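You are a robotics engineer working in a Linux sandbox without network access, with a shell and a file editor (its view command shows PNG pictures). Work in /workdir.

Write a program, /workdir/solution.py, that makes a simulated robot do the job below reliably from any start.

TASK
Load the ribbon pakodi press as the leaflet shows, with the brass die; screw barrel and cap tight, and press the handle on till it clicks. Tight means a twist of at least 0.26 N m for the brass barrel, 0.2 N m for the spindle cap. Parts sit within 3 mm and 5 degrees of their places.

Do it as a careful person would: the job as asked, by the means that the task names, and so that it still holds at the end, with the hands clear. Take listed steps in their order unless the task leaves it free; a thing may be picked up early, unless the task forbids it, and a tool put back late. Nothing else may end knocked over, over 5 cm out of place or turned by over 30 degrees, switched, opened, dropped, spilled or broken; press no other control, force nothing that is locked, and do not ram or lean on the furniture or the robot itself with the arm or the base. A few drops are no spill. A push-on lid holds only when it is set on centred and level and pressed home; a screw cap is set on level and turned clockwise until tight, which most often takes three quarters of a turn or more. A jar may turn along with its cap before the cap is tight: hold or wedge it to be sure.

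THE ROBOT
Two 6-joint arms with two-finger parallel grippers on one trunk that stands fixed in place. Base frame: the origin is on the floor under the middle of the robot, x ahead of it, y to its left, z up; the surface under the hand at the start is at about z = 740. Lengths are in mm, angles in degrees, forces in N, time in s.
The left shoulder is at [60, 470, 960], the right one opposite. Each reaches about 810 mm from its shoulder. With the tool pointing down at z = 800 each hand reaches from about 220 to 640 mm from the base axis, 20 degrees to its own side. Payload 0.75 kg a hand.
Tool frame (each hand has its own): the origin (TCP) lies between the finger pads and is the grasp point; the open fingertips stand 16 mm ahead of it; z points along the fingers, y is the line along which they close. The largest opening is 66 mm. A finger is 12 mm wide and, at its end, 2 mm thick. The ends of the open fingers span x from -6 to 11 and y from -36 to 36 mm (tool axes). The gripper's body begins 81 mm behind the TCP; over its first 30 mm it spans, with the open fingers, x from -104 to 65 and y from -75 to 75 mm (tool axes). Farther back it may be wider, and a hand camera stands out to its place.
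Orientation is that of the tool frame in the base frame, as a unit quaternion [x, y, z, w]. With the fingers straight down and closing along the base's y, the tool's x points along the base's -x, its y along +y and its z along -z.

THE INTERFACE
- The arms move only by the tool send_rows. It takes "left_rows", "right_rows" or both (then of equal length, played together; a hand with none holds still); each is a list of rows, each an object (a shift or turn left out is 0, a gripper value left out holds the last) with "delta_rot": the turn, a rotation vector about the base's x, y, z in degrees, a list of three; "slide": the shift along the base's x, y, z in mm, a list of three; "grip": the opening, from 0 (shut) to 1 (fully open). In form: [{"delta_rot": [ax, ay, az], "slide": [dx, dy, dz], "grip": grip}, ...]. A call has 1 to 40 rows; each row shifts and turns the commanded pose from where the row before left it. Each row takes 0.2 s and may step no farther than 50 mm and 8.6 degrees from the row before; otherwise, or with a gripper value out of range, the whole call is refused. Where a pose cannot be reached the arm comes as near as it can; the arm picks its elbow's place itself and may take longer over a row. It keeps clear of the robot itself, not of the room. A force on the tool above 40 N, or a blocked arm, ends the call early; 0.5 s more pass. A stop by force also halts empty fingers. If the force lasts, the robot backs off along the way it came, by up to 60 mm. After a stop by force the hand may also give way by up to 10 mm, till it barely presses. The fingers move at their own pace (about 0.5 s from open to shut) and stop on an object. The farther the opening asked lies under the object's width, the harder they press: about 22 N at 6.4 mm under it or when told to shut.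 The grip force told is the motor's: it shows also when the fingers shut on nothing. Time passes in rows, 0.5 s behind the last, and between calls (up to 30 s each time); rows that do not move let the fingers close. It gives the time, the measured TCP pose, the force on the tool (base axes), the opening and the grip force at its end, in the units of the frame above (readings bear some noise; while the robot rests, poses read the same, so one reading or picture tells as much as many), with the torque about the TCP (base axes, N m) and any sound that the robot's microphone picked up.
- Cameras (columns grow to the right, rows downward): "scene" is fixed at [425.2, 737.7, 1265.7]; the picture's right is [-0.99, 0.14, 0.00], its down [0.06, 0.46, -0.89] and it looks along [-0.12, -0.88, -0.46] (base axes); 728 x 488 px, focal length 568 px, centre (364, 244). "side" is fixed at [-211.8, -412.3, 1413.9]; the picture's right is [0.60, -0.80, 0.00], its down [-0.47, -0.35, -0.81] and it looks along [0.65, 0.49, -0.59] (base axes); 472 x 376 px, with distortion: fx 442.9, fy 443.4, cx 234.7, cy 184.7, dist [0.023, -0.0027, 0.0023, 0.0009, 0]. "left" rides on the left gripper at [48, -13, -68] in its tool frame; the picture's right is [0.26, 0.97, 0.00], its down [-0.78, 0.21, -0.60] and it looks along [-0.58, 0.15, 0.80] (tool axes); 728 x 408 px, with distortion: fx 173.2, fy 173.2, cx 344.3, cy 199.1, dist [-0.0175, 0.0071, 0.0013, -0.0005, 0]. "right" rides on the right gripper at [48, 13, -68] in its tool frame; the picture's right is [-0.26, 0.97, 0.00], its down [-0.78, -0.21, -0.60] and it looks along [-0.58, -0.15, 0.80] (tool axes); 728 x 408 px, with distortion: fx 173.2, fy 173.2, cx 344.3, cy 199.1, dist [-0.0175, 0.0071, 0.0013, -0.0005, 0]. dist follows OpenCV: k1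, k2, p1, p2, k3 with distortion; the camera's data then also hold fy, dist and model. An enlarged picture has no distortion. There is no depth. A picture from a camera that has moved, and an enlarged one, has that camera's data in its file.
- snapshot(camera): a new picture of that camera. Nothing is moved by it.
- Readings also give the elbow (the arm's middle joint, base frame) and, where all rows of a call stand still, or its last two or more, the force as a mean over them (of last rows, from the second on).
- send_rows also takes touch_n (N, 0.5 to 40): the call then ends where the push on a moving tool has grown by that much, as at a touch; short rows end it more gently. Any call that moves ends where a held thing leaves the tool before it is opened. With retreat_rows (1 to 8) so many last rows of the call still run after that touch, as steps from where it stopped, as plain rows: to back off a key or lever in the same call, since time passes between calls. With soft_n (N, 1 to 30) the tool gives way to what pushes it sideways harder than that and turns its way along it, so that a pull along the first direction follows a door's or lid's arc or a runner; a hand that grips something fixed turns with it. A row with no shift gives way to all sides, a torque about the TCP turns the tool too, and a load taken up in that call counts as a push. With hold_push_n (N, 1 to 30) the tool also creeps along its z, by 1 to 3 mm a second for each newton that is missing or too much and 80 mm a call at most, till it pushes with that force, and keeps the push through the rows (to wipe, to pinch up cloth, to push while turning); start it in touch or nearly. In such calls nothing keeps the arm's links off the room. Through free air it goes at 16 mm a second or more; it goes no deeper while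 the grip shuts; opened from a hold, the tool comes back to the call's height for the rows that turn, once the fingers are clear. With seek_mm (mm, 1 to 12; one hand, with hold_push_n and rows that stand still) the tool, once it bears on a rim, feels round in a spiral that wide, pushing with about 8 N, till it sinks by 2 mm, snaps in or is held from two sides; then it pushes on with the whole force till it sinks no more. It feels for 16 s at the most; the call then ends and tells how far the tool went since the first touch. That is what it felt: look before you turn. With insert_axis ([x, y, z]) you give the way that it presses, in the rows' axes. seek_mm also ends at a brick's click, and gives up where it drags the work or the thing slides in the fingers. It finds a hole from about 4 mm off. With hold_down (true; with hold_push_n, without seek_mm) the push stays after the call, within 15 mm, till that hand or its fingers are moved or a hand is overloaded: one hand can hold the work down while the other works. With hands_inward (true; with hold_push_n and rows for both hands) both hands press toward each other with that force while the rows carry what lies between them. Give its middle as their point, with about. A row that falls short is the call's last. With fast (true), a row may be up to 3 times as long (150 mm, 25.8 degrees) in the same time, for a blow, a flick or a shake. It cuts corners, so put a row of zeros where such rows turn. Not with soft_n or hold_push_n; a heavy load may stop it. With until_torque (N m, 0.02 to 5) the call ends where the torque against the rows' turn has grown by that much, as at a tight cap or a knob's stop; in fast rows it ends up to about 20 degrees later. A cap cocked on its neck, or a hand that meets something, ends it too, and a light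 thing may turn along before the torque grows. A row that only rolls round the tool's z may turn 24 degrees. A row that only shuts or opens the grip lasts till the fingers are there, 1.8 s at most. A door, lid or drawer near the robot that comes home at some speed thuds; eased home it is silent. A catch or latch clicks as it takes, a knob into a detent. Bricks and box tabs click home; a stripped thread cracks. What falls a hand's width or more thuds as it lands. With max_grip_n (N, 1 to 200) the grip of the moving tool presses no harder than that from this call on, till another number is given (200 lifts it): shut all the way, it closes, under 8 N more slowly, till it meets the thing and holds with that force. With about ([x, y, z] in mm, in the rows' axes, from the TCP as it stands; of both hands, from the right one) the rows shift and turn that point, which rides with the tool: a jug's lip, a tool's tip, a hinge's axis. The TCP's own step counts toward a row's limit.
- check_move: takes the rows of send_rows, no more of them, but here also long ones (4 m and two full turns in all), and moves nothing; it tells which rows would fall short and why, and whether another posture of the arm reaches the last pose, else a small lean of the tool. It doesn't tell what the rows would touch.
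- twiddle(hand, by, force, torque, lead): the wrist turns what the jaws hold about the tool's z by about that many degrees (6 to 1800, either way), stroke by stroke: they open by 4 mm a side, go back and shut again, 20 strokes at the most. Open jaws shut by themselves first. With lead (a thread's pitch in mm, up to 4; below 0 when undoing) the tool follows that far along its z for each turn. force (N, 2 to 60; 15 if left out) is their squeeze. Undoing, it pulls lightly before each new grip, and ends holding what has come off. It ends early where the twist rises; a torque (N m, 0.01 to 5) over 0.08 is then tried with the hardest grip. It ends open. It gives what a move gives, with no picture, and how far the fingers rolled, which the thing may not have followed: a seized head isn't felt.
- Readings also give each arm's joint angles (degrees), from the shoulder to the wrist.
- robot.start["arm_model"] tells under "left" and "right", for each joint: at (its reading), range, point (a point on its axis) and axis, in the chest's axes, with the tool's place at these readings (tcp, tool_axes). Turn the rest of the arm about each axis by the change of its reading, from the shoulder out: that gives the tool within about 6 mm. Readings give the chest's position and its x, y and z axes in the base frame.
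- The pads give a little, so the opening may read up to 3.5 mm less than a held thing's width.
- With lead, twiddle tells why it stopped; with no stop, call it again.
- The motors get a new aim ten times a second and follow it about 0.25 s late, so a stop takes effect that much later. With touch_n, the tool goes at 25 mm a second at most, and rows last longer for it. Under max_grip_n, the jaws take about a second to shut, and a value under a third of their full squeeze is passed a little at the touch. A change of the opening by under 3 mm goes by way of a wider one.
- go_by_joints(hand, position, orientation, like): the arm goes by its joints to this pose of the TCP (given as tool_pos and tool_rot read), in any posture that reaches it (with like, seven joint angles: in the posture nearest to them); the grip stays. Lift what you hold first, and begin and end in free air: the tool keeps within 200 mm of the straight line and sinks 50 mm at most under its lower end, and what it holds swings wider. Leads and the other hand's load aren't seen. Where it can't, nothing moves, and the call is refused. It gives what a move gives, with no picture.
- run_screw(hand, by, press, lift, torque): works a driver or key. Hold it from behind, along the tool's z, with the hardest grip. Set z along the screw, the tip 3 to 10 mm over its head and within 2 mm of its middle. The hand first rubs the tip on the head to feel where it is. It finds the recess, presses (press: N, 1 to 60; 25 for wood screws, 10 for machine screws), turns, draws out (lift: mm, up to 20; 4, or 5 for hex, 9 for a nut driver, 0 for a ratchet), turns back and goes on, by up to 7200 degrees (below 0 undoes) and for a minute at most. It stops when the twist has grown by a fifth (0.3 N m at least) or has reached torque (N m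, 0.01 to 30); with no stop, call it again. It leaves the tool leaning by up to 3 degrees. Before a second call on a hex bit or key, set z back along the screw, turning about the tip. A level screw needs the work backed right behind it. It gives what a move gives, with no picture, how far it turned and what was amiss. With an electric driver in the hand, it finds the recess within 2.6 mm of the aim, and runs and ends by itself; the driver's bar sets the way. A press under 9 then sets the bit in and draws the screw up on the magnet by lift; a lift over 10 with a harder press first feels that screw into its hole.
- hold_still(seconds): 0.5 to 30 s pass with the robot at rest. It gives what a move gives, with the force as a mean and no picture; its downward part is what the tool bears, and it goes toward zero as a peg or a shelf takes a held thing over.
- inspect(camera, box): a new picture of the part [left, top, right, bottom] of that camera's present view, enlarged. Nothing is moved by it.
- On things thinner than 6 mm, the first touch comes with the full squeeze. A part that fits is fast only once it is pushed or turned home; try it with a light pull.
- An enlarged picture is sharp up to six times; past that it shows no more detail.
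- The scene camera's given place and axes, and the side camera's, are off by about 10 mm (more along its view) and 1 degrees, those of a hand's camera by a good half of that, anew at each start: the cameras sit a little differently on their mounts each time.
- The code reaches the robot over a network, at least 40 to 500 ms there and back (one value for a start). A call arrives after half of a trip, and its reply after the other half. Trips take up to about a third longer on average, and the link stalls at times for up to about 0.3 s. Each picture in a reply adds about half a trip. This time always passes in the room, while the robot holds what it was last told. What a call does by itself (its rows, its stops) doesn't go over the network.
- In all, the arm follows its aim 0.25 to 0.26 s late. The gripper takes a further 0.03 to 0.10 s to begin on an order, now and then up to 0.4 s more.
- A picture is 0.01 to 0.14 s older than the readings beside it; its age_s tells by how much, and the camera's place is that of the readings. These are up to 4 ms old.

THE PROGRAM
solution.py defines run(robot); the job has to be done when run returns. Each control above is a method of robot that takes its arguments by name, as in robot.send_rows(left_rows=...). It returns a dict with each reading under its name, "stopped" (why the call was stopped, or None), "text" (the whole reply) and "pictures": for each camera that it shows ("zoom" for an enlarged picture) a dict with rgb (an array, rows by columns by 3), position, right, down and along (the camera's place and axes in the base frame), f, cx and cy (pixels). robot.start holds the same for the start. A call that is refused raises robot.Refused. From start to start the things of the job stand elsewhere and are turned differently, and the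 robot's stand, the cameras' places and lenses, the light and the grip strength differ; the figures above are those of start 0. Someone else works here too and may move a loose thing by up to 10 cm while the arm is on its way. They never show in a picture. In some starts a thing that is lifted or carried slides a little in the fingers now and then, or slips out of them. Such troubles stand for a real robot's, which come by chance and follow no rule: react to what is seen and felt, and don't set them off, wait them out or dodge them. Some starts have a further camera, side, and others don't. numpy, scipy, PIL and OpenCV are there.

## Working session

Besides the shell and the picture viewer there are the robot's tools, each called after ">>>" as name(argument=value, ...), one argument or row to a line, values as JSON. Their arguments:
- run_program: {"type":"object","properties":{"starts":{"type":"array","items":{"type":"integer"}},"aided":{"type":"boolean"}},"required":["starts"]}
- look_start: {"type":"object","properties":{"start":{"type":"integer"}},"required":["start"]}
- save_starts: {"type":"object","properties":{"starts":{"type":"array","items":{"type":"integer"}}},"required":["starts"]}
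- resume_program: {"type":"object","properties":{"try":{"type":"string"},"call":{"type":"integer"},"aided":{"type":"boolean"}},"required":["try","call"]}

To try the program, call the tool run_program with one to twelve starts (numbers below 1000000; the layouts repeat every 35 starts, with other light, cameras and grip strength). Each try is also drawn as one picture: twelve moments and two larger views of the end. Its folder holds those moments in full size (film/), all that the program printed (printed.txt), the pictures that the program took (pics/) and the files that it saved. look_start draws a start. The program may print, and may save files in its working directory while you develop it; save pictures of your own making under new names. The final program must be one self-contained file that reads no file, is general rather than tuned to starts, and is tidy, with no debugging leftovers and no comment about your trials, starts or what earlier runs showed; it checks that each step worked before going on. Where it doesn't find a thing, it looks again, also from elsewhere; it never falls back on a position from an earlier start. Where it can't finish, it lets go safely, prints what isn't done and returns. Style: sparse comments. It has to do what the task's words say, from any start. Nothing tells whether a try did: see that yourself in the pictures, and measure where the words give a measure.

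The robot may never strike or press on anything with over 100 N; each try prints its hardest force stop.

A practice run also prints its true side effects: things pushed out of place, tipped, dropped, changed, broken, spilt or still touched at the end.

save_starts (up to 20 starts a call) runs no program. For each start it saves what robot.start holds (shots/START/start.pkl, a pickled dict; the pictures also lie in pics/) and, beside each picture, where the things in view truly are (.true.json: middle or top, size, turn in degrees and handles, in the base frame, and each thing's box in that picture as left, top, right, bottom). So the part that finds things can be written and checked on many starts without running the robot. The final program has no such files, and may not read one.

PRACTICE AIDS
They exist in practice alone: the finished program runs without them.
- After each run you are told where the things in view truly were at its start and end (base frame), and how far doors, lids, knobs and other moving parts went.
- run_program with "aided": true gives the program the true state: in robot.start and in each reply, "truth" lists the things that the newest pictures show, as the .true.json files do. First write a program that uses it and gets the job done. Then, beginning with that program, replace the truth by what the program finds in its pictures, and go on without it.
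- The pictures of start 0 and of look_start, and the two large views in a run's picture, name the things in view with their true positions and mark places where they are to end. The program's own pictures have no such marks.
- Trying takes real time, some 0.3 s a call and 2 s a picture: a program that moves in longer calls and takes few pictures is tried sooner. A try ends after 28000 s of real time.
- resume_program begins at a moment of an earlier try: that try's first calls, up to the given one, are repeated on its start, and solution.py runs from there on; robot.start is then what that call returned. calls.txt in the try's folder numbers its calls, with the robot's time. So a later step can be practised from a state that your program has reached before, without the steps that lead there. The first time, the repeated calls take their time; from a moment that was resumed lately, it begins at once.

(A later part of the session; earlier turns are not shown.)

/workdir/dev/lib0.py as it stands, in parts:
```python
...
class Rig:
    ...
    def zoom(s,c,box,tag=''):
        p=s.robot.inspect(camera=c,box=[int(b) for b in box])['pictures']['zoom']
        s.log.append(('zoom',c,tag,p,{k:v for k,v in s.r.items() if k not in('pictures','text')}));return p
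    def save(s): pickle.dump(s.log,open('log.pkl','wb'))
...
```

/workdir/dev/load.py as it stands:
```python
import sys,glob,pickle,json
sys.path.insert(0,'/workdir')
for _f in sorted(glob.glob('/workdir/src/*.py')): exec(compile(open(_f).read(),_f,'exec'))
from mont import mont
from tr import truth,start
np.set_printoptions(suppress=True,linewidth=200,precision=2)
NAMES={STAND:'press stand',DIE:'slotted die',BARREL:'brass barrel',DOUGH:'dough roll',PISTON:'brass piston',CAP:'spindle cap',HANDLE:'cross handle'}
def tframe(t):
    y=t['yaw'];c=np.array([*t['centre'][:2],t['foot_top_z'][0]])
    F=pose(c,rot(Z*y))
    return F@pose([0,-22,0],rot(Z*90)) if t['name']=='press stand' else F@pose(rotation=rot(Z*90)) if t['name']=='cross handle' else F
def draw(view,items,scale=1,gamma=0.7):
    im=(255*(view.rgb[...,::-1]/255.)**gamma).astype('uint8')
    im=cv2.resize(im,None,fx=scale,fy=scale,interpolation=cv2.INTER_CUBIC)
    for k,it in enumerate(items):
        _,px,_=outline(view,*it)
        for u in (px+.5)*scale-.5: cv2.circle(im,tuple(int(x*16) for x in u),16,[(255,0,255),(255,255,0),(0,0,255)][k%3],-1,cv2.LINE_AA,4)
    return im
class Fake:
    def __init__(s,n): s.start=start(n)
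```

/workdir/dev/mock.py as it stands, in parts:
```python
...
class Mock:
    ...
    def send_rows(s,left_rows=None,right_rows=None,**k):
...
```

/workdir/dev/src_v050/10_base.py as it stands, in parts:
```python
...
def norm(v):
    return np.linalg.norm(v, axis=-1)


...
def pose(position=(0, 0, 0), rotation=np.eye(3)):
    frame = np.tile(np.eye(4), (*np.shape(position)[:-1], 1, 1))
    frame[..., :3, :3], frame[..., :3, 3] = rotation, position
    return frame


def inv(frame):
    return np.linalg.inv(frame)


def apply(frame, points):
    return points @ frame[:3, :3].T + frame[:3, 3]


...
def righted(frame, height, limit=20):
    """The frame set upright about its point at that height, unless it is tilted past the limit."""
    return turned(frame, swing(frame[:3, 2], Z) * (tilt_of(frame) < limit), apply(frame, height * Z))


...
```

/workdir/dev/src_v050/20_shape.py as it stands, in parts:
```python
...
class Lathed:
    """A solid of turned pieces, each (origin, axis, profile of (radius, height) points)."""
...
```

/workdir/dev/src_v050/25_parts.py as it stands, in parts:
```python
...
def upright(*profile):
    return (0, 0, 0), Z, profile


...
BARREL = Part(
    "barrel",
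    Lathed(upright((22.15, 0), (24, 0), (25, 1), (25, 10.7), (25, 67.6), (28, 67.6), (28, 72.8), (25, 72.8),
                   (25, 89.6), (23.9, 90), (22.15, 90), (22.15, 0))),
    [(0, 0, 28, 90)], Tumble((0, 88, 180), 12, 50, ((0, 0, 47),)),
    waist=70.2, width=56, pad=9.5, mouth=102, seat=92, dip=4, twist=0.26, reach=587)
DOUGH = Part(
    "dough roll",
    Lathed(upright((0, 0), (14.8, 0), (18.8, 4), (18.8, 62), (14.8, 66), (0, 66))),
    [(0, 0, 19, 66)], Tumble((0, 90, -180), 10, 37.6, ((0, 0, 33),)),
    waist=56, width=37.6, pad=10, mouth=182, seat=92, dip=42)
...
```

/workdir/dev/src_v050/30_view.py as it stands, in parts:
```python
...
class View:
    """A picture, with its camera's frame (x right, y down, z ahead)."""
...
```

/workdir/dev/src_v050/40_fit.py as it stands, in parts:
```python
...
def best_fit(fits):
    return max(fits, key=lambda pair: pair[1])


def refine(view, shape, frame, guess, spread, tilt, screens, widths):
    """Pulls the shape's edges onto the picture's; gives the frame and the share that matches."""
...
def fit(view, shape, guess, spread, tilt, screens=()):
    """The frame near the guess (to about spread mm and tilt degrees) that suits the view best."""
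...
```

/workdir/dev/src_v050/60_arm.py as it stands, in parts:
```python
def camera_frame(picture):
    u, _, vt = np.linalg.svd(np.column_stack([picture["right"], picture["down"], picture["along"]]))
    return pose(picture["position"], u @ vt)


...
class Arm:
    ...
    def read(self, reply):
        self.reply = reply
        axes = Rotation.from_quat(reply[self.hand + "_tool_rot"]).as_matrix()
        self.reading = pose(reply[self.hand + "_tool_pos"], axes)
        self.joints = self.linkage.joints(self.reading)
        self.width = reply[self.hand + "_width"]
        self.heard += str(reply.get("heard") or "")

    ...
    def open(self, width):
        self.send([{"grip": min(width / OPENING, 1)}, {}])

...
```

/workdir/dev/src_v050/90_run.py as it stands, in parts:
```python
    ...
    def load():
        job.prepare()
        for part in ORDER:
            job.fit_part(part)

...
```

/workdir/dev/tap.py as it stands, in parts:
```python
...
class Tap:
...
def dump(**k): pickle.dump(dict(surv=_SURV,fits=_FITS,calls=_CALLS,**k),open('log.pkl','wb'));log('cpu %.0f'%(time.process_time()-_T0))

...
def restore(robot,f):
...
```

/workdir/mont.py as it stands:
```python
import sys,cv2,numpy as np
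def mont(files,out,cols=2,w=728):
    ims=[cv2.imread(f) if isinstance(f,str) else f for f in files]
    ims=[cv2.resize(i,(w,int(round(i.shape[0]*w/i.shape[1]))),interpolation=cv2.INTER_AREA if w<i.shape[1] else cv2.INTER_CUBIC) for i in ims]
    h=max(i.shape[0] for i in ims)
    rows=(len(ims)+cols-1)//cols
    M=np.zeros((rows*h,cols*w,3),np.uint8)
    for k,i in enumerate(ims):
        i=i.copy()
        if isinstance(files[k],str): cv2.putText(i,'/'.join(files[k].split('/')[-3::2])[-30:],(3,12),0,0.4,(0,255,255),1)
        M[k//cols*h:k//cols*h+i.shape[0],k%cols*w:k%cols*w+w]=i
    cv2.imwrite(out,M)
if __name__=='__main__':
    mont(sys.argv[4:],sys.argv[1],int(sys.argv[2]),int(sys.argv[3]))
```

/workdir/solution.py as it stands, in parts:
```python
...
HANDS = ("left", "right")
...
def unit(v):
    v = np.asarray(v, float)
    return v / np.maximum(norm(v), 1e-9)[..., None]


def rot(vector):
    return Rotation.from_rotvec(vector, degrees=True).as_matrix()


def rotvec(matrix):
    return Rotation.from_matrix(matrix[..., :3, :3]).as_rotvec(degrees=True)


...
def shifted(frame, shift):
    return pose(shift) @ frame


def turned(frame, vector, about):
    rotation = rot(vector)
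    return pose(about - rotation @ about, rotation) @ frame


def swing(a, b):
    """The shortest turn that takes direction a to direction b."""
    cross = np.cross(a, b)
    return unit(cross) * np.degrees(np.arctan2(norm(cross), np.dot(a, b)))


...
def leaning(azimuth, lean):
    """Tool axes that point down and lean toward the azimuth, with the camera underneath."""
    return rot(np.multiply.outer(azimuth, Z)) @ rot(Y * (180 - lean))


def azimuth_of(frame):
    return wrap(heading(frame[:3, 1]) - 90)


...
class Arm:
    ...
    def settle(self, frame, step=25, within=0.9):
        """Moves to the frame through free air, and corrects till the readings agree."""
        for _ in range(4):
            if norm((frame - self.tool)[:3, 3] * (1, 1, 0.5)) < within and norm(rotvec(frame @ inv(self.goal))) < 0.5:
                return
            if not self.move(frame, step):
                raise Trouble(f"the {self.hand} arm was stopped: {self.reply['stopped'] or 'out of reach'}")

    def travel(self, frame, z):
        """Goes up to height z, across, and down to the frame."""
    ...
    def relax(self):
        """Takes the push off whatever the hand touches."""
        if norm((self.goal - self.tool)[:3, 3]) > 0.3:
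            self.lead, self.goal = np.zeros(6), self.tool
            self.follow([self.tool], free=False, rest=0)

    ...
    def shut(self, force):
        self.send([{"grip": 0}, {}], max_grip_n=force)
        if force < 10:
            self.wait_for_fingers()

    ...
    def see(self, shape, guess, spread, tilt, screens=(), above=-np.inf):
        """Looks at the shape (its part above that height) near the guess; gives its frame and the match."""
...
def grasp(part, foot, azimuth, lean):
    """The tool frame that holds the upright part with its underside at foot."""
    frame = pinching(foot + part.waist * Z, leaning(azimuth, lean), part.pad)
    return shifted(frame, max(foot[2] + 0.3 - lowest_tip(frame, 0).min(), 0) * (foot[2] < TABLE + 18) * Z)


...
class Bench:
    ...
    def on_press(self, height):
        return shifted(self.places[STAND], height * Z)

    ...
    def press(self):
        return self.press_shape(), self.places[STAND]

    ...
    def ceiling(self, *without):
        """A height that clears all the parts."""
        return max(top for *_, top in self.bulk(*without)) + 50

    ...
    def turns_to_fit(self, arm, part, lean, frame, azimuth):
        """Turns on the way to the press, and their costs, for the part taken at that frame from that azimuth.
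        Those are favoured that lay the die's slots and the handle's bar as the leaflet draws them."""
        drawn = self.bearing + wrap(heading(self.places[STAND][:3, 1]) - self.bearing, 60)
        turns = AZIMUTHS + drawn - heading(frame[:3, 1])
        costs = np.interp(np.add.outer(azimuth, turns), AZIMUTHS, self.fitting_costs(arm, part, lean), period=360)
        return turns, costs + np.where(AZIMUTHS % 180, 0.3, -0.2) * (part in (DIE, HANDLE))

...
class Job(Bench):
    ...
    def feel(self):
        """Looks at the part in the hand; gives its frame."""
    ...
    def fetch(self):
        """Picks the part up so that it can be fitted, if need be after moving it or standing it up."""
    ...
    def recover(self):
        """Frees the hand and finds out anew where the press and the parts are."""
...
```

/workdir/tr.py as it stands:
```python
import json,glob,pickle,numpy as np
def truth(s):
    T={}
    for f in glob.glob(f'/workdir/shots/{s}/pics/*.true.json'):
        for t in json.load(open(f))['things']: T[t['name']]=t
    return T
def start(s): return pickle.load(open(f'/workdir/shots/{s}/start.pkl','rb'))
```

```bash
cd /workdir && cat > /tmp/t.py <<'EOF'
import os,sys;os.chdir('/tmp')
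exec(open('/workdir/dev/load.py').read())
from PIL import Image
d='/workdir/runs/055_start362/pics/'
out=[]
for f in sorted(glob.glob(d+'*zoom.json'),key=lambda f:int(os.path.basename(f).split('_')[0])):
    j=json.load(open(f));p=np.array(j['position'])
    if norm(p[:2]-(494,-62))<140 and p[2]<1100: out.append('%s:%d'%(os.path.basename(f).split('_')[0],p[2]))
print(*out)
EOF
python3 /tmp/t.py
```

```text
065:970 067:951 072:951 075:954 076:954 077:954 079:954 084:975 088:935 090:997 093:938 098:956 164:902 165:902 166:902 167:902 173:887 174:887 178:940 194:962 195:962 196:962 197:961 201:943 202:943 205:934 210:938 211:938 221:931 222:931 231:933 232:933 239:931 240:931 248:931 249:931 258:929 259:929 269:930 270:930 278:930 279:930 289:928 290:928 297:928 298:928 312:929 313:929 329:927 330:927 345:927 346:927 361:927 362:927 373:927 374:927 383:927 384:927 403:1028 404:1028 405:1028 406:1028 409:1008 410:1008 414:963 415:963 418:963 421:964 425:1005 445:993 446:993 447:993 448:993 452:976 453:976 461:1019 475:987 476:987 477:987 478:987 480:986 481:986 483:970 484:970 488:969 489:969 493:960 496:971 497:971 500:963 501:963 502:963 503:963 506:951 511:993 512:993 520:985 521:985 530:986 531:986 539:985 540:985 548:984 549:984 558:985 559:985 567:983 568:983 577:983 578:983 586:982 587:982 595:982 596:982 605:982 606:982 615:983 616:983 630:980 631:980 648:981 649:981 663:981 664:981 677:978 678:978 687:979 688:979 706:1068 707:1068 708:1068 709:1069 711:1055 712:1055 715:1036
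```

```bash
cd /workdir && P=runs/055_start362/pics; python3 mont.py /tmp/m.png 3 480 $(for n in 403 405 409 410 414 415 418 421 425; do echo $P/${n}_zoom.png; done); cat src/40_fit.py
```

```text
def direction_bins(normals):
    return np.round(np.arctan2(normals[..., 1], normals[..., 0]) * 8 / np.pi).astype(int) % 8


def rough_places(view, shape, guess, reach, screens, scale=1.0):
    """The two shifts of the guess across the view, within reach, where its outline matches best,
    each as (votes, frame). The guess is first moved to scale times its distance."""
    ray = apply(guess, shape.middle) - view.eye
    frame = shifted(guess, (scale - 1) * ray)
    points, pixels, normals = outline(view, shape, frame, screens)
    if len(points) < 20:
        return []
    pixel = max((points.mean(0) - view.eye) @ view.frame[:3, 2], 20) / view.f[0]
    step = 4 if pixel < 0.35 else 2
    reach = int(np.clip(reach / pixel / step, 2, View.BORDER - 1))
    maps, size = view.edge_maps(step), 2 * reach + 1
    thin = slice(None, None, len(pixels) // 200 + 1)
    corners = (pixels[thin] / step).astype(int) + View.BORDER - reach
    votes = np.mean([maps[k, v:v + size, u:u + size] for (u, v), k in zip(corners, direction_bins(normals[thin]))], 0)
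    found = []
    for _ in range(2):
        v, u = np.unravel_index(votes.argmax(), votes.shape)
        found.append((votes[v, u], shifted(frame, view.frame[:3, :2] @ (np.array([u, v]) - reach) * step * pixel)))
        votes[max(v - 4, 0):v + 5, max(u - 4, 0):u + 5] = 0
    return found


def best(pairs, count):
    return [frame for _, frame in sorted(pairs, key=lambda pair: -pair[0])[:count]]


def best_fit(fits):
    return max(fits, key=lambda pair: pair[1])


def refine(view, shape, frame, guess, spread, tilt, screens, widths):
    """Pulls the shape's edges onto the picture's; gives the frame and the share that matches."""
    stiffness = np.r_[spread * np.ones(3), tilt * np.ones(3)] ** -2
    score = 0.0
    for width in widths:
        points, pixels, normals = outline(view, shape, frame, screens)
        if len(points) < 20:
            return frame, 0.0
        step = 2 if width >= 3 else 1
        offsets, weights = view.crossings(pixels, normals, int(3.5 * width / step) + 2, step)
        middle = points.mean(0)
        motions = [*np.eye(3), *(np.cross(axis, points - middle) * np.pi / 180 for axis in np.eye(3))]
        slopes = np.array([((view.project(points + 0.01 * m) - pixels) * normals).sum(1) / 0.01 for m in motions]).T
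        away = np.r_[middle - apply(guess @ inv(frame), middle), rotvec(frame @ inv(guess))]
        change = np.zeros(6)
        for sigma in np.geomspace(width, 0.6 * width, 8):
            belief = weights * np.exp(-0.5 * ((offsets - (slopes @ change)[:, None]) / sigma) ** 2)
            score = belief.max(1).sum() / (len(points) + 10)
            belief *= 0.15 / sigma ** 2 / (0.3 + belief.sum(1, keepdims=True))
            change = np.linalg.solve((slopes.T * belief.sum(1)) @ slopes + np.diag(stiffness),
                                     slopes.T @ (belief * offsets).sum(1) - stiffness * away)
        frame = shifted(turned(frame, change[3:], middle), change[:3])
    return frame, score


def fit(view, shape, guess, spread, tilt, screens=()):
    """The frame near the guess (to about spread mm and tilt degrees) that suits the view best."""
    span = min(2 * spread / norm(apply(guess, shape.middle) - view.eye), 0.25)
    starts = [place for scale in 1 + np.linspace(-span, span, 2 * int(span / 0.05) + 3)
              for place in rough_places(view, shape, guess, 2.5 * spread, screens, scale)]
    tries = [refine(view, shape, guess, guess, spread, tilt, screens, (8, 4, 2.5))]
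    tries += [refine(view, shape, start, guess, spread, tilt, screens, (5, 3, 2.5)) for start in best(starts, 3)]
    frame = best_fit(tries)[0]
    return refine(view, shape, frame, guess, spread, tilt, screens, (2.5, 2, 1.6))
```

View /tmp/m.png

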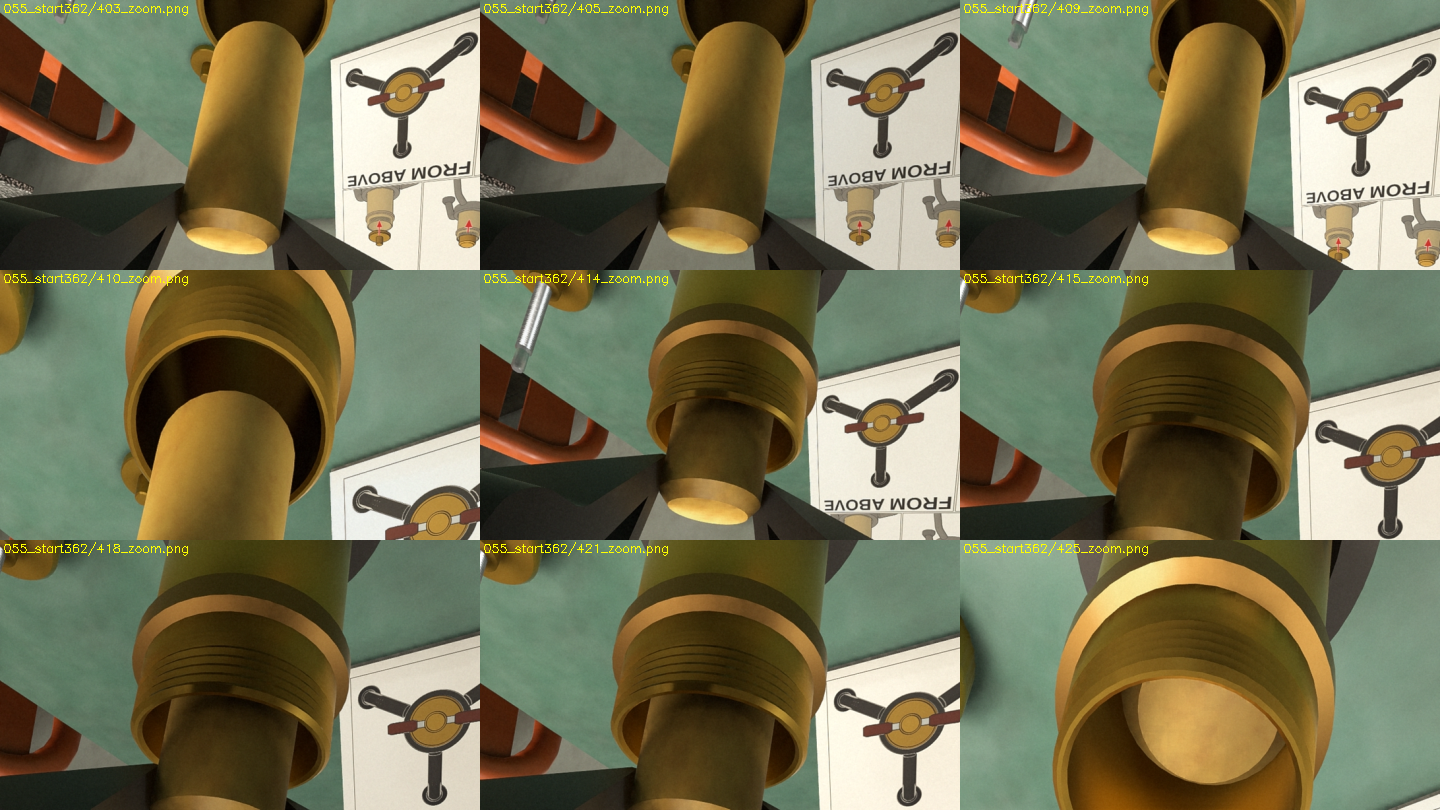

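```bash
cd /workdir && cat > dev/dough_off.py <<'EOF'
import os,sys;os.chdir('/tmp')
exec(open('/workdir/dev/load.py').read())
from PIL import Image
def V(f):
    j=json.load(open(f+'.json'));j['rgb']=np.array(Image.open(f+'.png').convert('RGB'));return View(j,camera_frame(j))
RIM=Lathed(upright((22.15,40),(25,40),(25,67.6),(28,67.6),(28,72.8),(25,72.8),(25,89.6),(23.9,90),(22.15,90),(22.15,40)),spacing=1.5)
def measure(v,xy,z=92):
    B,sb=fit(v,BARREL.shape,pose((*xy,832)),10,5)
    B,sb=refine(v,BARREL.shape,B,B,3,3,(),(2,1.6,1.3))
    scr=[(BARREL.shape,B)];G=B@pose((0,0,z-92))
    D,sd=best_fit([refine(v,DOUGH.shape,G@pose((dx,dy,0)),G,(3,3,0.3 if z==92 else 3),0.3,scr,(5,3,2,1.6)) for dx in(-2,0,2) for dy in(-2,0,2)])
    return B,sb,D,sd,scr
if __name__=='__main__':
    d='/workdir/runs/055_start362/pics/';ims=[]
    for n,z in((414,140),(421,140),(425,92)):
        v=V(d+'%d_zoom'%n);B,sb,D,sd,scr=measure(v,(494,-62),z)
        print(n,'%.2f %.2f'%(sb,sd),apply(inv(B)@D,62*Z),'cam right',v.frame[:3,0])
        ims.append(draw(v,[(BARREL.shape,B,[]),(DOUGH.shape,D,scr)]))
    cv2.imwrite('/tmp/m.png',np.hstack(ims[1:]))
EOF
python3 dev/dough_off.py; awk '$1>=388 && $1<=415' runs/055_start362/calls.txt | tr '\n' ';'
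```

```text
414 0.38 0.32 [  3.63  -1.3  108.73] cam right [ 0.45  0.86 -0.23]
421 0.37 0.35 [  1.92   0.79 110.62] cam right [ 0.45  0.87 -0.22]
425 0.47 0.54 [ 1.06  2.78 62.22] cam right [ 0.51  0.83 -0.22]
388 456.9 s send_rows;389 457.9 s send_rows;390 458.0 s inspect;391 459.3 s send_rows;392 460.3 s send_rows;393 460.3 s inspect;394 461.9 s send_rows;395 462.8 s send_rows;396 463.8 s send_rows;397 463.9 s inspect;398 465.2 s send_rows;399 467.2 s send_rows;400 467.2 s inspect;401 473.2 s send_rows;402 474.2 s send_rows;403 474.3 s inspect;404 474.5 s inspect;405 474.8 s inspect;406 475.0 s inspect;407 476.5 s send_rows;408 477.4 s send_rows;409 478.4 s send_rows;410 478.5 s inspect;411 478.7 s inspect;412 480.7 s send_rows;413 482.2 s send_rows;414 483.0 s send_rows;415 484.2 s send_rows;
```

View /tmp/m.png

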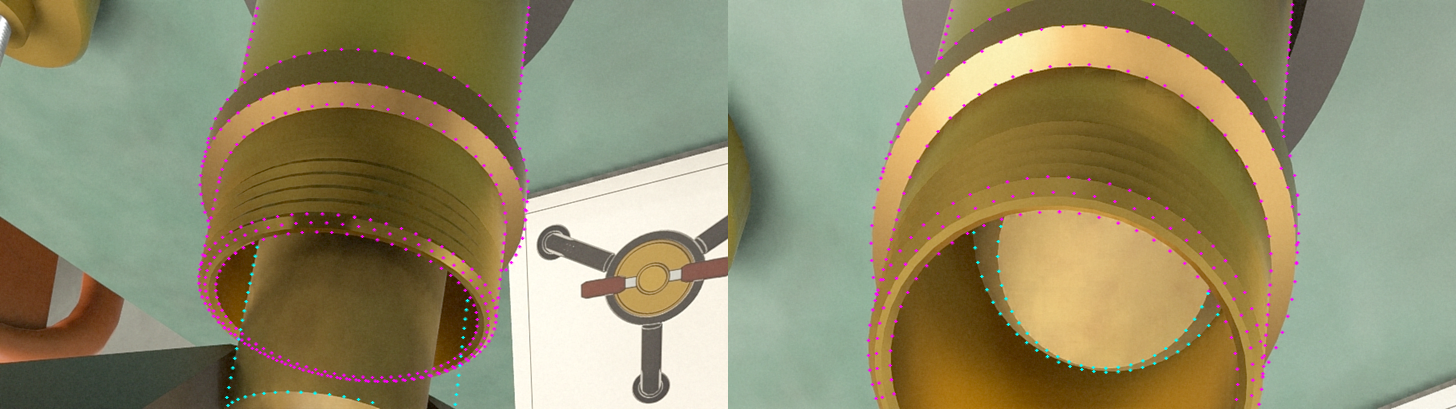

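```bash
cd /workdir && awk '$1>=360 && $1<=387' runs/055_start362/calls.txt | tr '\n' ';'; echo; for r in 051_start325; do awk '$1>=468 && $1<=482' runs/$r/log.txt | cut -c1-170; done
```

```text
360 421.6 s inspect;361 427.0 s send_rows;362 427.9 s send_rows;363 428.0 s inspect;364 428.2 s inspect;365 428.5 s inspect;366 428.7 s inspect;367 430.1 s send_rows;368 431.1 s send_rows;369 431.2 s inspect;370 431.4 s inspect;371 433.5 s send_rows;372 436.9 s send_rows;373 436.9 s inspect;374 437.1 s inspect;375 438.4 s send_rows;376 439.3 s send_rows;377 439.4 s inspect;378 440.6 s send_rows;379 441.6 s send_rows;380 441.7 s inspect;381 443.1 s send_rows;382 444.2 s send_rows;383 445.6 s send_rows;384 445.7 s inspect;385 450.6 s send_rows;386 451.6 s send_rows;387 452.8 s send_rows;
468 fit Lathed 0.50 at 446.4 -111.1 738.6 d 1.0 0.1 0.4 tilt -0.1 -0.3 yaw 95.3
469 l t564 n6 p 443.7 -108.7 973.5 az -54.1 err -0.3 -0.3 -4.3 / 0.1 0.2 0.1 F -1 2 -1 M -0.05 -0.10 0.00 w 32.1 3.4 
470 l t567 n14 p 443.6 -107.7 942.9 az -54.1 err 0.1 0.2 1.1 / -0.0 0.0 0.1 F -0 0 1 M 0.10 0.08 0.01 w 32.1 3.5 
471 fit dough roll 0.67 at 445.6 -110.6 876.6 d 0.4 -0.5 -0.0 tilt 0.2 -0.0 yaw 30.4
472 fit Lathed 0.47 at 446.1 -110.8 739.0 d 0.6 -0.0 0.4 tilt -0.0 -0.1 yaw 95.3
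473 l t569 n2 p 443.6 -108.2 945.1 az -54.0 err -0.6 0.1 -0.1 / 0.1 0.2 0.1 F -7 10 -2 M -0.13 -0.09 0.00 w 32.1 3.7 
474 fit Lathed 0.47 at 446.3 -111.3 738.8 d 0.5 -0.6 -0.2 tilt -0.2 -0.1 yaw 95.3
475 l t570 n2 p 445.0 -108.5 944.8 az -54.2 err 0.5 0.0 -0.2 / -0.0 0.1 -0.2 F -7 10 -2 M -0.09 -0.10 0.03 w 32.1 3.7 
476 fit Lathed 0.47 at 446.2 -111.2 738.9 d 0.4 -0.4 0.1 tilt -0.1 -0.1 yaw 95.3
476 ## insert [] -> None 
477 l t572 n2 p 445.1 -108.5 944.7 az -54.2 err 0.1 -0.0 -0.1 / -0.0 0.1 -0.2 F 2 -2 1 M 0.08 0.04 -0.01 w 47.1 0.1 
478 l t574 n3 p 445.3 -108.9 977.6 az -54.1 err 0.2 -0.4 2.9 / -0.2 -0.3 0.0 F 1 -1 -3 M -0.15 -0.11 -0.03 w 47.1 0.0 
479 l t579 n22 p 388.9 429.9 1079.1 az 0.1 err -1.2 0.0 -0.9 / -0.1 -0.4 0.1 F 7 -0 3 M 0.02 -0.05 -0.01 w 47.1 0.1 
480 l t580 n2 p 390.8 429.5 1070.6 az 0.1 err 0.7 -0.4 0.5 / -0.2 -0.4 0.1 F 0 -1 4 M 0.04 0.13 0.03 w 47.1 0.1 
481 r t583 n12 p 444.0 -110.1 981.1 az 0.4 err -1.8 0.8 0.2 / -0.0 0.1 0.4 F -4 -5 -0 M -0.08 0.15 -0.06 w 66.0 0.1 
482 fit dough roll 0.55 at 446.3 -109.8 830.7 d 0.4 1.0 -0.3 tilt 0.8 0.1 yaw 32.0
482 ## fit_part [dough roll] -> None 
482 ## direct_way [piston] -> <right lean 35 side 0 cam -0.6 az 120 w 14 cost 0.13> 
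```

```bash
cd /workdir && cat > dev/sol_dough.py <<'EOF'
import os;_d=os.getcwd()
exec(open('/workdir/dev/dough_off.py').read().split("if __name__")[0]);os.chdir(_d)
def run(robot):
    mode=open('/workdir/dev/modes.txt').read().split();open('/workdir/dev/modes.txt','w').write(' '.join(mode[1:]));mode=mode[0]
    h=max(HANDS,key=lambda h:robot.start[h+'_gripper_force'])
    def send(rows,**k):
        r=robot.send_rows(**{h+'_rows':rows},**k);return r
    def tr(tag,r):
        s=robot.snapshot(camera=h)
        print(tag,r[h+'_tool_pos'],r[h+'_width'],r[h+'_gripper_force'],[(t['centre'],t.get('tilt')) for t in s['truth'] if t['name'] in('dough roll','brass barrel')])
    tr(mode,robot.start)
    if mode=='same': r=send([{'grip':46.6/66},{}])
    if mode=='two':
        r=send([{'grip':35.5/66},{}]);tr('eased',r);r=send([{'grip':46.6/66},{}])
    if mode=='ramp': r=send([{'grip':w/66} for w in(33,36.1,39.2,42.3,46.6)]+[{}])
    tr('open',r)
EOF
echo "same two ramp" > dev/modes.txt; cp dev/sol_dough.py solution.py
```

```text
(no output)
```

>>> resume_program(
  try="055_start362",
  call=379,
  aided=true,
)

```text
start 362: the program ran to its end; ended at 443 s after 3 calls; force stops 0; side effects: none; picture: runs/056_start362/film.png
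truly, at the start (base frame, mm): press stand middle [500.0, -43.0, 791.0], turned -17.0 degrees; slotted die middle [367.0, 217.0, 768.0], turned -104.0 degrees; dough roll middle [493.0, 106.0, 773.0], turned 69.0 degrees; brass piston middle [632.0, -224.0, 753.0], turned 64.0 degrees; brass barrel middle [635.0, 402.0, 785.0], turned -80.0 degrees; spindle cap middle [488.0, -234.0, 792.0], turned -107.0 degrees; cross handle middle [372.0, -275.0, 753.0], turned 127.0 degrees; sev die middle [346.0, 134.0, 768.0], turned -104.0 degrees; die rest middle [356.0, 175.0, 753.0], turned -104.0 degrees; steel saucer middle [520.0, 310.0, 746.0], turned -90.0 degrees
truly, at the end (base frame, mm): press stand middle [501.0, -42.0, 791.0], turned -21.0 degrees; slotted die middle [493.0, -62.0, 830.0], turned -21.0 degrees; dough roll middle [495.0, -60.0, 865.0], turned 112.0 degrees; brass piston middle [632.0, -224.0, 753.0], turned 64.0 degrees; brass barrel middle [493.0, -62.0, 877.0], turned -99.0 degrees; spindle cap middle [488.0, -234.0, 792.0], turned -107.0 degrees; cross handle middle [372.0, -275.0, 753.0], turned 127.0 degrees; sev die middle [346.0, 134.0, 768.0], turned -104.0 degrees; die rest middle [356.0, 175.0, 753.0], turned -104.0 degrees; leaflet middle [767.0, 122.0, 873.0], turned -88.0 degrees; steel saucer middle [520.0, 310.0, 746.0], turned -90.0 degrees
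same [487.5, -62.1, 951.5] 32.7 3.6 [([493.0, -62.0, 913.0], 1), ([493.0, -62.0, 877.0], 0)]
open [487.6, -61.9, 951.2] 46.7 0.2 [([495.0, -60.0, 865.0], 0), ([493.0, -62.0, 877.0], 0)]
```

```bash
cd /workdir && cp dev/final_v055.py solution.py; cat dev/modes.txt
```

```text
two ramp
```

```bash
cd /workdir && cp dev/sol_dough.py solution.py
```

```text
(no output)
```

>>> resume_program(
  try="055_start362",
  call=379,
  aided=true,
)

```text
start 362: the program ran to its end; ended at 444 s after 5 calls; force stops 0; side effects: none; picture: runs/057_start362/film.png
truly, at the start (base frame, mm): press stand middle [500.0, -43.0, 791.0], turned -17.0 degrees; slotted die middle [367.0, 217.0, 768.0], turned -104.0 degrees; dough roll middle [493.0, 106.0, 773.0], turned 69.0 degrees; brass piston middle [632.0, -224.0, 753.0], turned 64.0 degrees; brass barrel middle [635.0, 402.0, 785.0], turned -80.0 degrees; spindle cap middle [488.0, -234.0, 792.0], turned -107.0 degrees; cross handle middle [372.0, -275.0, 753.0], turned 127.0 degrees; sev die middle [346.0, 134.0, 768.0], turned -104.0 degrees; die rest middle [356.0, 175.0, 753.0], turned -104.0 degrees; steel saucer middle [520.0, 310.0, 746.0], turned -90.0 degrees
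truly, at the end (base frame, mm): press stand middle [501.0, -42.0, 791.0], turned -21.0 degrees; dough roll middle [495.0, -60.0, 865.0], turned 112.0 degrees; brass piston middle [632.0, -224.0, 753.0], turned 64.0 degrees; brass barrel middle [493.0, -62.0, 877.0], turned -99.0 degrees; spindle cap middle [488.0, -234.0, 792.0], turned -107.0 degrees; cross handle middle [372.0, -275.0, 753.0], turned 127.0 degrees; sev die middle [346.0, 134.0, 768.0], turned -104.0 degrees; die rest middle [356.0, 175.0, 753.0], turned -104.0 degrees; leaflet middle [767.0, 122.0, 873.0], turned -88.0 degrees; steel saucer middle [520.0, 310.0, 746.0], turned -90.0 degrees
two [487.5, -62.1, 951.5] 32.7 3.6 [([493.0, -62.0, 913.0], 1), ([493.0, -62.0, 877.0], 0)]
eased [487.6, -61.9, 951.2] 35.7 0.2 [([495.0, -60.0, 865.0], 0), ([493.0, -62.0, 877.0], 0)]
open [487.3, -62.1, 951.1] 46.7 0.0 [([495.0, -60.0, 865.0], 0), ([493.0, -62.0, 877.0], 0)]
```

>>> resume_program(
  try="055_start362",
  call=379,
  aided=true,
)

```text
start 362: the program ran to its end; ended at 444 s after 3 calls; force stops 0; side effects: none; picture: runs/058_start362/film.png
truly, at the start (base frame, mm): press stand middle [500.0, -43.0, 791.0], turned -17.0 degrees; slotted die middle [367.0, 217.0, 768.0], turned -104.0 degrees; dough roll middle [493.0, 106.0, 773.0], turned 69.0 degrees; brass piston middle [632.0, -224.0, 753.0], turned 64.0 degrees; brass barrel middle [635.0, 402.0, 785.0], turned -80.0 degrees; spindle cap middle [488.0, -234.0, 792.0], turned -107.0 degrees; cross handle middle [372.0, -275.0, 753.0], turned 127.0 degrees; sev die middle [346.0, 134.0, 768.0], turned -104.0 degrees; die rest middle [356.0, 175.0, 753.0], turned -104.0 degrees; steel saucer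 middle [520.0, 310.0, 746.0], turned -90.0 degrees
truly, at the end (base frame, mm): press stand middle [501.0, -42.0, 791.0], turned -21.0 degrees; dough roll middle [495.0, -60.0, 865.0], turned 112.0 degrees; brass piston middle [632.0, -224.0, 753.0], turned 64.0 degrees; brass barrel middle [493.0, -62.0, 877.0], turned -99.0 degrees; spindle cap middle [488.0, -234.0, 792.0], turned -107.0 degrees; cross handle middle [372.0, -275.0, 753.0], turned 127.0 degrees; sev die middle [346.0, 134.0, 768.0], turned -104.0 degrees; die rest middle [356.0, 175.0, 753.0], turned -104.0 degrees; leaflet middle [767.0, 122.0, 873.0], turned -88.0 degrees; steel saucer middle [520.0, 310.0, 746.0], turned -90.0 degrees
ramp [487.5, -62.1, 951.5] 32.7 3.6 [([493.0, -62.0, 913.0], 1), ([493.0, -62.0, 877.0], 0)]
open [488.0, -62.2, 951.6] 46.7 0.1 [([495.0, -60.0, 865.0], 0), ([493.0, -62.0, 877.0], 0)]
```

```bash
cd /workdir && cp dev/final_v055.py solution.py
```

```text
(no output)
```

```bash
cd /workdir && python3 - <<'EOF'
s=open('dev/sol_dough.py').read()
s=s.replace("    tr('open',r)","""    if mode.startswith('tilt'):
        R=Rotation.from_quat(robot.start[h+'_tool_rot']).as_matrix();ax=unit(np.cross(Z,R[:,1]));a=float(mode[4:])
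        ab=(np.array([493,-62,913.])-robot.start[h+'_tool_pos']).tolist()
        r=send([{'delta_rot':(ax*a/2).tolist()}]*2+[{}],about=ab);tr('tilted',r)
        print('y',R[:,1],'turned',rotvec(Rotation.from_quat(r[h+'_tool_rot']).as_matrix()@R.T)@ax)
        r=send([{'grip':46.6/66},{}])
    tr('open',r)""")
open('dev/sol_dough.py','w').write(s)
EOF
echo "tilt1.3 tilt-1.3" > dev/modes.txt; cp dev/sol_dough.py solution.py
```

```text
(no output)
```

>>> resume_program(
  try="055_start362",
  call=379,
  aided=true,
)

```text
start 362: the program ran to its end; ended at 444 s after 5 calls; force stops 0; side effects: none; picture: runs/059_start362/film.png
truly, at the start (base frame, mm): press stand middle [500.0, -43.0, 791.0], turned -17.0 degrees; slotted die middle [367.0, 217.0, 768.0], turned -104.0 degrees; dough roll middle [493.0, 106.0, 773.0], turned 69.0 degrees; brass piston middle [632.0, -224.0, 753.0], turned 64.0 degrees; brass barrel middle [635.0, 402.0, 785.0], turned -80.0 degrees; spindle cap middle [488.0, -234.0, 792.0], turned -107.0 degrees; cross handle middle [372.0, -275.0, 753.0], turned 127.0 degrees; sev die middle [346.0, 134.0, 768.0], turned -104.0 degrees; die rest middle [356.0, 175.0, 753.0], turned -104.0 degrees; steel saucer middle [520.0, 310.0, 746.0], turned -90.0 degrees
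truly, at the end (base frame, mm): press stand middle [501.0, -42.0, 791.0], turned -21.0 degrees; dough roll middle [493.0, -62.0, 865.0], turned 114.0 degrees; brass piston middle [632.0, -224.0, 753.0], turned 64.0 degrees; brass barrel middle [493.0, -62.0, 877.0], turned -99.0 degrees; spindle cap middle [488.0, -234.0, 792.0], turned -107.0 degrees; cross handle middle [372.0, -275.0, 753.0], turned 127.0 degrees; sev die middle [346.0, 134.0, 768.0], turned -104.0 degrees; die rest middle [356.0, 175.0, 753.0], turned -104.0 degrees; leaflet middle [767.0, 122.0, 873.0], turned -88.0 degrees; steel saucer middle [520.0, 310.0, 746.0], turned -90.0 degrees
tilt1.3 [487.5, -62.1, 951.5] 32.7 3.6 [([493.0, -62.0, 913.0], 1), ([493.0, -62.0, 877.0], 0)]
tilted [488.7, -61.6, 949.4] 32.7 2.4 [([494.0, -62.0, 911.0], 0), ([493.0, -62.0, 877.0], 0)]
y [ 0.61  0.79 -0.04] turned 1.0430458241166174
open [489.1, -61.0, 948.8] 46.7 0.0 [([493.0, -62.0, 865.0], 0), ([493.0, -62.0, 877.0], 0)]
```

>>> resume_program(
  try="055_start362",
  call=379,
  aided=true,
)

```text
start 362: the program ran to its end; ended at 444 s after 5 calls; force stops 0; side effects: none; picture: runs/060_start362/film.png
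truly, at the start (base frame, mm): press stand middle [500.0, -43.0, 791.0], turned -17.0 degrees; slotted die middle [367.0, 217.0, 768.0], turned -104.0 degrees; dough roll middle [493.0, 106.0, 773.0], turned 69.0 degrees; brass piston middle [632.0, -224.0, 753.0], turned 64.0 degrees; brass barrel middle [635.0, 402.0, 785.0], turned -80.0 degrees; spindle cap middle [488.0, -234.0, 792.0], turned -107.0 degrees; cross handle middle [372.0, -275.0, 753.0], turned 127.0 degrees; sev die middle [346.0, 134.0, 768.0], turned -104.0 degrees; die rest middle [356.0, 175.0, 753.0], turned -104.0 degrees; steel saucer middle [520.0, 310.0, 746.0], turned -90.0 degrees
truly, at the end (base frame, mm): press stand middle [501.0, -42.0, 791.0], turned -21.0 degrees; dough roll middle [496.0, -60.0, 865.0], turned 115.0 degrees; brass piston middle [632.0, -224.0, 753.0], turned 64.0 degrees; brass barrel middle [493.0, -62.0, 877.0], turned -99.0 degrees; spindle cap middle [488.0, -234.0, 792.0], turned -107.0 degrees; cross handle middle [372.0, -275.0, 753.0], turned 127.0 degrees; sev die middle [346.0, 134.0, 768.0], turned -104.0 degrees; die rest middle [356.0, 175.0, 753.0], turned -104.0 degrees; leaflet middle [767.0, 122.0, 873.0], turned -88.0 degrees; steel saucer middle [520.0, 310.0, 746.0], turned -90.0 degrees
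tilt-1.3 [487.5, -62.1, 951.5] 32.7 3.6 [([493.0, -62.0, 913.0], 1), ([493.0, -62.0, 877.0], 0)]
tilted [489.2, -59.4, 949.7] 32.7 2.4 [([496.0, -59.0, 911.0], 3), ([493.0, -62.0, 877.0], 0)]
y [ 0.61  0.79 -0.04] turned -1.4272186740525037
open [490.1, -59.8, 950.4] 46.7 0.0 [([496.0, -60.0, 865.0], 0), ([493.0, -62.0, 877.0], 0)]
```

```bash
cd /workdir && cp dev/final_v055.py solution.py
```

```text
(no output)
```

```bash
cd /workdir && cat > dev/dough_stat.py <<'EOF'
import os,sys;os.chdir('/tmp')
exec(open('/workdir/dev/load.py').read())
rows=[]
for f in sorted(glob.glob('/workdir/runs/*/log.pkl')):
    run=f.split('/')[3]
    if not int(sys.argv[1])<=int(run[:3])<=int(sys.argv[2]): continue
    try: L=pickle.load(open(f,'rb'))
    except Exception as e: continue
    fits=L['fits']
    k=[i for i,x in enumerate(fits) if x['name']=='dough roll' and abs(x['guess'][2,3]-832)<6 and x['spread']==3]
    if not k: continue
    k=k[0];fin=fits[k];last=fits[k-1]
    full=[x for x in fits[:k] if x['name']=='dough roll' and 920<x['F'][2,3]<935]
    deep=[x for x in fits[:k] if x['name']=='dough roll' and 865<x['F'][2,3]<890]
    if last['name']!='Lathed' or not full or not deep: continue
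    def at(x):
        F=last['cam']@inv(x['cam'])@x['F'];return F,np.degrees(unit(F[:3,2])[:2])
    (F,t),(G,u)=at(full[-1]),at(deep[-1]);S=righted(last['F'],182)
    st=np.degrees(last['F'][:2,2])
    o=(apply(F,33*Z)-S[:3,3])[:2];o2=(apply(G,33*Z)-S[:3,3])[:2];e=(apply(fin['F'],64*Z)-fin['guess'][:3,3])[:2]
    rows.append([*o,*t,*o2,*u,*st,*e])
    if len(sys.argv)>3 or norm(e)>1.9: print(run,'off',o,'tilt',t,'deep',o2,u,'stand',st,'end',e)
R=np.array(rows);print(len(R),'rms',np.sqrt((R**2).mean(0)))
A=np.vstack([R[:,0::2],R[:,1::2]])
for cols in([0,1],[2,3],[0,1,4],[0,1,2,3,4]):
    c=np.linalg.lstsq(A[:,cols],A[:,5],rcond=None)[0];print(cols,c,'resid %.2f of %.2f'%((A[:,cols]@c-A[:,5]).std(),A[:,5].std()))
EOF
python3 dev/dough_stat.py 20 60
```

```text
032_start226 off [-0.02  0.3 ] tilt [-0.36  0.51] deep [-0.71  0.96] [ 0.15 -0.21] stand [-0.03  0.07] end [ 2.72 -1.15]
034_start187 off [ 1.24 -0.92] tilt [-0.6   0.48] deep [ 0.6  -0.34] [-0.19 -0.03] stand [0.57 1.02] end [ 2.26 -1.98]
048_start318 off [-0.07  1.87] tilt [ 0.09 -0.37] deep [-0.39  0.32] [-0.02  0.4 ] stand [0.18 0.15] end [0.02 2.49]
049_start318 off [ 0.45 -0.07] tilt [0.49 0.4 ] deep [ 0.18 -1.49] [0.35 1.18] stand [0.18 0.17] end [2.12 0.68]
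22 rms [0.55 0.73 0.49 0.94 0.52 0.49 0.26 0.33 0.24 0.29 1.17 0.91]
[0, 1] [ 0.94 -0.05] resid 0.84 of 0.98
[2, 3] [0.25 0.52] resid 0.97 of 0.98
[0, 1, 4] [ 0.95 -0.05 -0.35] resid 0.83 of 0.98
[0, 1, 2, 3, 4] [ 1.78  0.47 -1.15 -0.92 -0.5 ] resid 0.76 of 0.98
```

```bash
cd /workdir && cat > dev/sol_drop.py <<'EOF'
exec(open('/workdir/dev/load.py').read()); exec(open('/workdir/dev/tap.py').read())
def run(robot):
    job=restore(Tap(robot),'/workdir/runs/051_start325/state_149.pkl');job.blocked=[]
    for a in job.arms: a.read(robot.start)
    rng=np.random.default_rng(1);rows=[]
    try:
        job.part=DOUGH;job.fetch()
        for k in range(36):
            arm,lean=job.hold.arm,job.hold.lean
            if not k:
                turns,costs=job.turns_to_fit(arm,DOUGH,lean,arm.tool@job.held,azimuth_of(arm.tool))
                axes=leaning(azimuth_of(arm.tool)+turns[costs.argmin()],lean);hang=axes@job.held[:3,3];az=azimuth_of(pose(rotation=axes))
                arm.travel(pose(job.on_press(140)[:3,3]-hang,axes),job.ceiling(DOUGH)-hang[2])
            want=rot(np.r_[rng.normal(0,.7,2),0]*(k%3>0))@Z
            for _ in range(2):
                held=job.feel()
                arm.settle(shifted(turned(arm.tool,swing(held[:3,2],want),held[:3,3]),(job.on_press(140)-held)[:3,3]),10,.5)
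            A=job.feel();arm.relax();A=arm.tool@job.held;w=arm.width;T=arm.tool
            arm.open(46.6)
            B,sc=arm.see(DOUGH.shape,pose(np.r_[A[:2,3],A[2,3]-48]),3,3,[job.press()])
            B=T@inv(arm.tool)@B if 0 else B
            R=rot(az*Z);up=B[:3,2]
            d=apply(B,33*Z)-apply(A,33*Z);d=d-up*(d@up)
            rows.append([*(np.degrees(unit(A[:3,2])-up)@R)[:2],*(d@R)[:2],*(np.degrees(up)@R)[:2],sc,w])
            job.held=None;job.places[DOUGH]=righted(B,56)
            tool=grasp(DOUGH,job.places[DOUGH][:3,3],az,lean)
            arm.open(60);arm.settle(tool,10);arm.shut(5);job.held=inv(arm.tool)@job.places[DOUGH]
            arm.settle(shifted(arm.goal,48*Z),10,3)
    except Trouble as e: print(e)
    finally: np.save('drops.npy',np.array(rows));dump()
EOF
cp dev/sol_drop.py solution.py
```

```text
(no output)
```

>>> resume_program(
  try="051_start325",
  call=149,
)

```text
start 325: the program ran to its end; ended at 185 s after 4 calls; force stops 0; side effects: none; picture: runs/061_start325/film.png
truly, at the start (base frame, mm): press stand middle [444.0, -91.0, 791.0], turned 4.0 degrees; slotted die middle [329.0, 293.0, 768.0], turned -95.0 degrees; dough roll middle [364.0, 424.0, 773.0], turned 82.0 degrees; brass piston middle [296.0, -30.0, 753.0], turned 149.0 degrees; brass barrel middle [366.0, 61.0, 785.0], turned -31.0 degrees; spindle cap middle [447.0, -312.0, 792.0], turned -123.0 degrees; cross handle middle [295.0, -290.0, 753.0], turned -41.0 degrees; sev die middle [322.0, 207.0, 768.0], turned -95.0 degrees; die rest middle [325.0, 250.0, 753.0], turned -95.0 degrees; steel saucer middle [470.0, 310.0, 746.0], turned -90.0 degrees
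truly, at the end (base frame, mm): press stand middle [444.0, -91.0, 791.0], turned 4.0 degrees; slotted die middle [445.0, -113.0, 830.0], turned 1.0 degrees; dough roll middle [425.0, 441.0, 773.0], turned 82.0 degrees; brass piston middle [296.0, -30.0, 753.0], turned 149.0 degrees; brass barrel middle [366.0, 61.0, 785.0], turned -31.0 degrees; spindle cap middle [447.0, -312.0, 792.0], turned -123.0 degrees; cross handle middle [295.0, -290.0, 753.0], turned -41.0 degrees; steel saucer middle [470.0, 310.0, 746.0], turned -90.0 degrees; die rest middle [325.0, 250.0, 753.0], turned -95.0 degrees; sev die middle [322.0, 207.0, 768.0], turned -95.0 degrees; empty tin middle [610.0, 710.0, 763.0], turned -90.0 degrees
the dough roll is not where it was
```

```bash
cd /workdir && cp dev/final_v055.py solution.py; python3 -c "
import numpy as np
np.set_printoptions(suppress=True,precision=1,linewidth=150)
R=np.load('runs/061_start325/drops.npy');R=R[np.argsort(np.hypot(R[:,0],R[:,1]))]
print('tilt fwd,side | shift fwd,side');print(R[:,:4]);print(R[:,4:].mean(0),R[:,4:].std(0))"
```

```text
Traceback (most recent call last):
  File "<string>", line 4, in <module>
    R=np.load('runs/061_start325/drops.npy');R=R[np.argsort(np.hypot(R[:,0],R[:,1]))]
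                                                                     ~^^^^^
IndexError: too many indices for array: array is 1-dimensional, but 2 were indexed
```

```bash
cd /workdir && python3 - <<'EOF'
s=open('dev/sol_drop.py').read()
s=s.replace("        job.part=DOUGH;job.fetch()\n","""        job.part=DOUGH
        try: job.fetch()
        except Trouble: job.recover();job.fetch()
""")
open('dev/sol_drop.py','w').write(s)
EOF
cp dev/sol_drop.py solution.py
```

```text
(no output)
```

>>> resume_program(
  try="051_start325",
  call=149,
)

```text
start 325: the program ran to its end; ended at 363 s after 161 calls; force stops 0; side effects: none; picture: runs/062_start325/film.png
truly, at the start (base frame, mm): press stand middle [444.0, -91.0, 791.0], turned 4.0 degrees; slotted die middle [329.0, 293.0, 768.0], turned -95.0 degrees; dough roll middle [364.0, 424.0, 773.0], turned 82.0 degrees; brass piston middle [296.0, -30.0, 753.0], turned 149.0 degrees; brass barrel middle [366.0, 61.0, 785.0], turned -31.0 degrees; spindle cap middle [447.0, -312.0, 792.0], turned -123.0 degrees; cross handle middle [295.0, -290.0, 753.0], turned -41.0 degrees; sev die middle [322.0, 207.0, 768.0], turned -95.0 degrees; die rest middle [325.0, 250.0, 753.0], turned -95.0 degrees; steel saucer middle [470.0, 310.0, 746.0], turned -90.0 degrees
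truly, at the end (base frame, mm): press stand middle [444.0, -91.0, 791.0], turned 4.0 degrees; slotted die middle [445.0, -113.0, 830.0], turned 1.0 degrees; dough roll middle [399.0, 30.0, 759.0], turned -40.0 degrees; brass piston middle [296.0, -30.0, 753.0], turned 149.0 degrees; brass barrel middle [365.0, 61.0, 785.0], turned -31.0 degrees; spindle cap middle [447.0, -312.0, 792.0], turned -123.0 degrees; cross handle middle [295.0, -290.0, 753.0], turned -41.0 degrees; leaflet middle [739.0, 2.0, 873.0], turned -88.0 degrees; sev die middle [322.0, 207.0, 768.0], turned -95.0 degrees; die rest middle [325.0, 250.0, 753.0], turned -95.0 degrees
the dough roll has slipped out
```

```bash
cd /workdir && cp dev/final_v055.py solution.py; python3 -c "
import numpy as np
np.set_printoptions(suppress=True,precision=1,linewidth=150)
R=np.load('runs/062_start325/drops.npy');R=R[np.argsort(np.hypot(R[:,0],R[:,1]))]
print('tilt fwd,side | shift fwd,side');print(R[:,:4]);print(R[:,4:].mean(0),R[:,4:].std(0))"
```

```text
tilt fwd,side | shift fwd,side
[[ 0.2 -0.4  0.1 -0.3]
 [-0.3 -1.1  1.1  1.1]
 [ 2.5  1.5 -6.4  1. ]]
[-0.6 -0.4  0.4 32.1] [0.6 0.9 0.3 0.2]
```

```bash
cd /workdir && tail -22 runs/062_start325/log.txt | grep -E "fit|TROUBLE|TEXT" | cut -c1-130; python3 mont.py /tmp/m.png 3 330 $(ls runs/062_start325/ov/*.jpg | tail -3)
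```

```text
294 fit dough roll 0.66 at 445.1 -112.5 873.6 d 0.0 -0.6 1.3 tilt 0.7 -0.2 yaw -4.7
299 fit dough roll 0.64 at 445.3 -114.8 880.0 d -0.1 -0.0 0.0 tilt 0.2 0.2 yaw -4.9
302 fit dough roll 0.63 at 446.3 -114.3 880.3 d -0.0 0.0 -0.0 tilt 0.8 0.7 yaw -5.4
304 fit dough roll 0.05 at 445.8 -109.4 829.9 d -0.5 4.9 -2.4 tilt 0.3 -2.2 yaw 0.1
```

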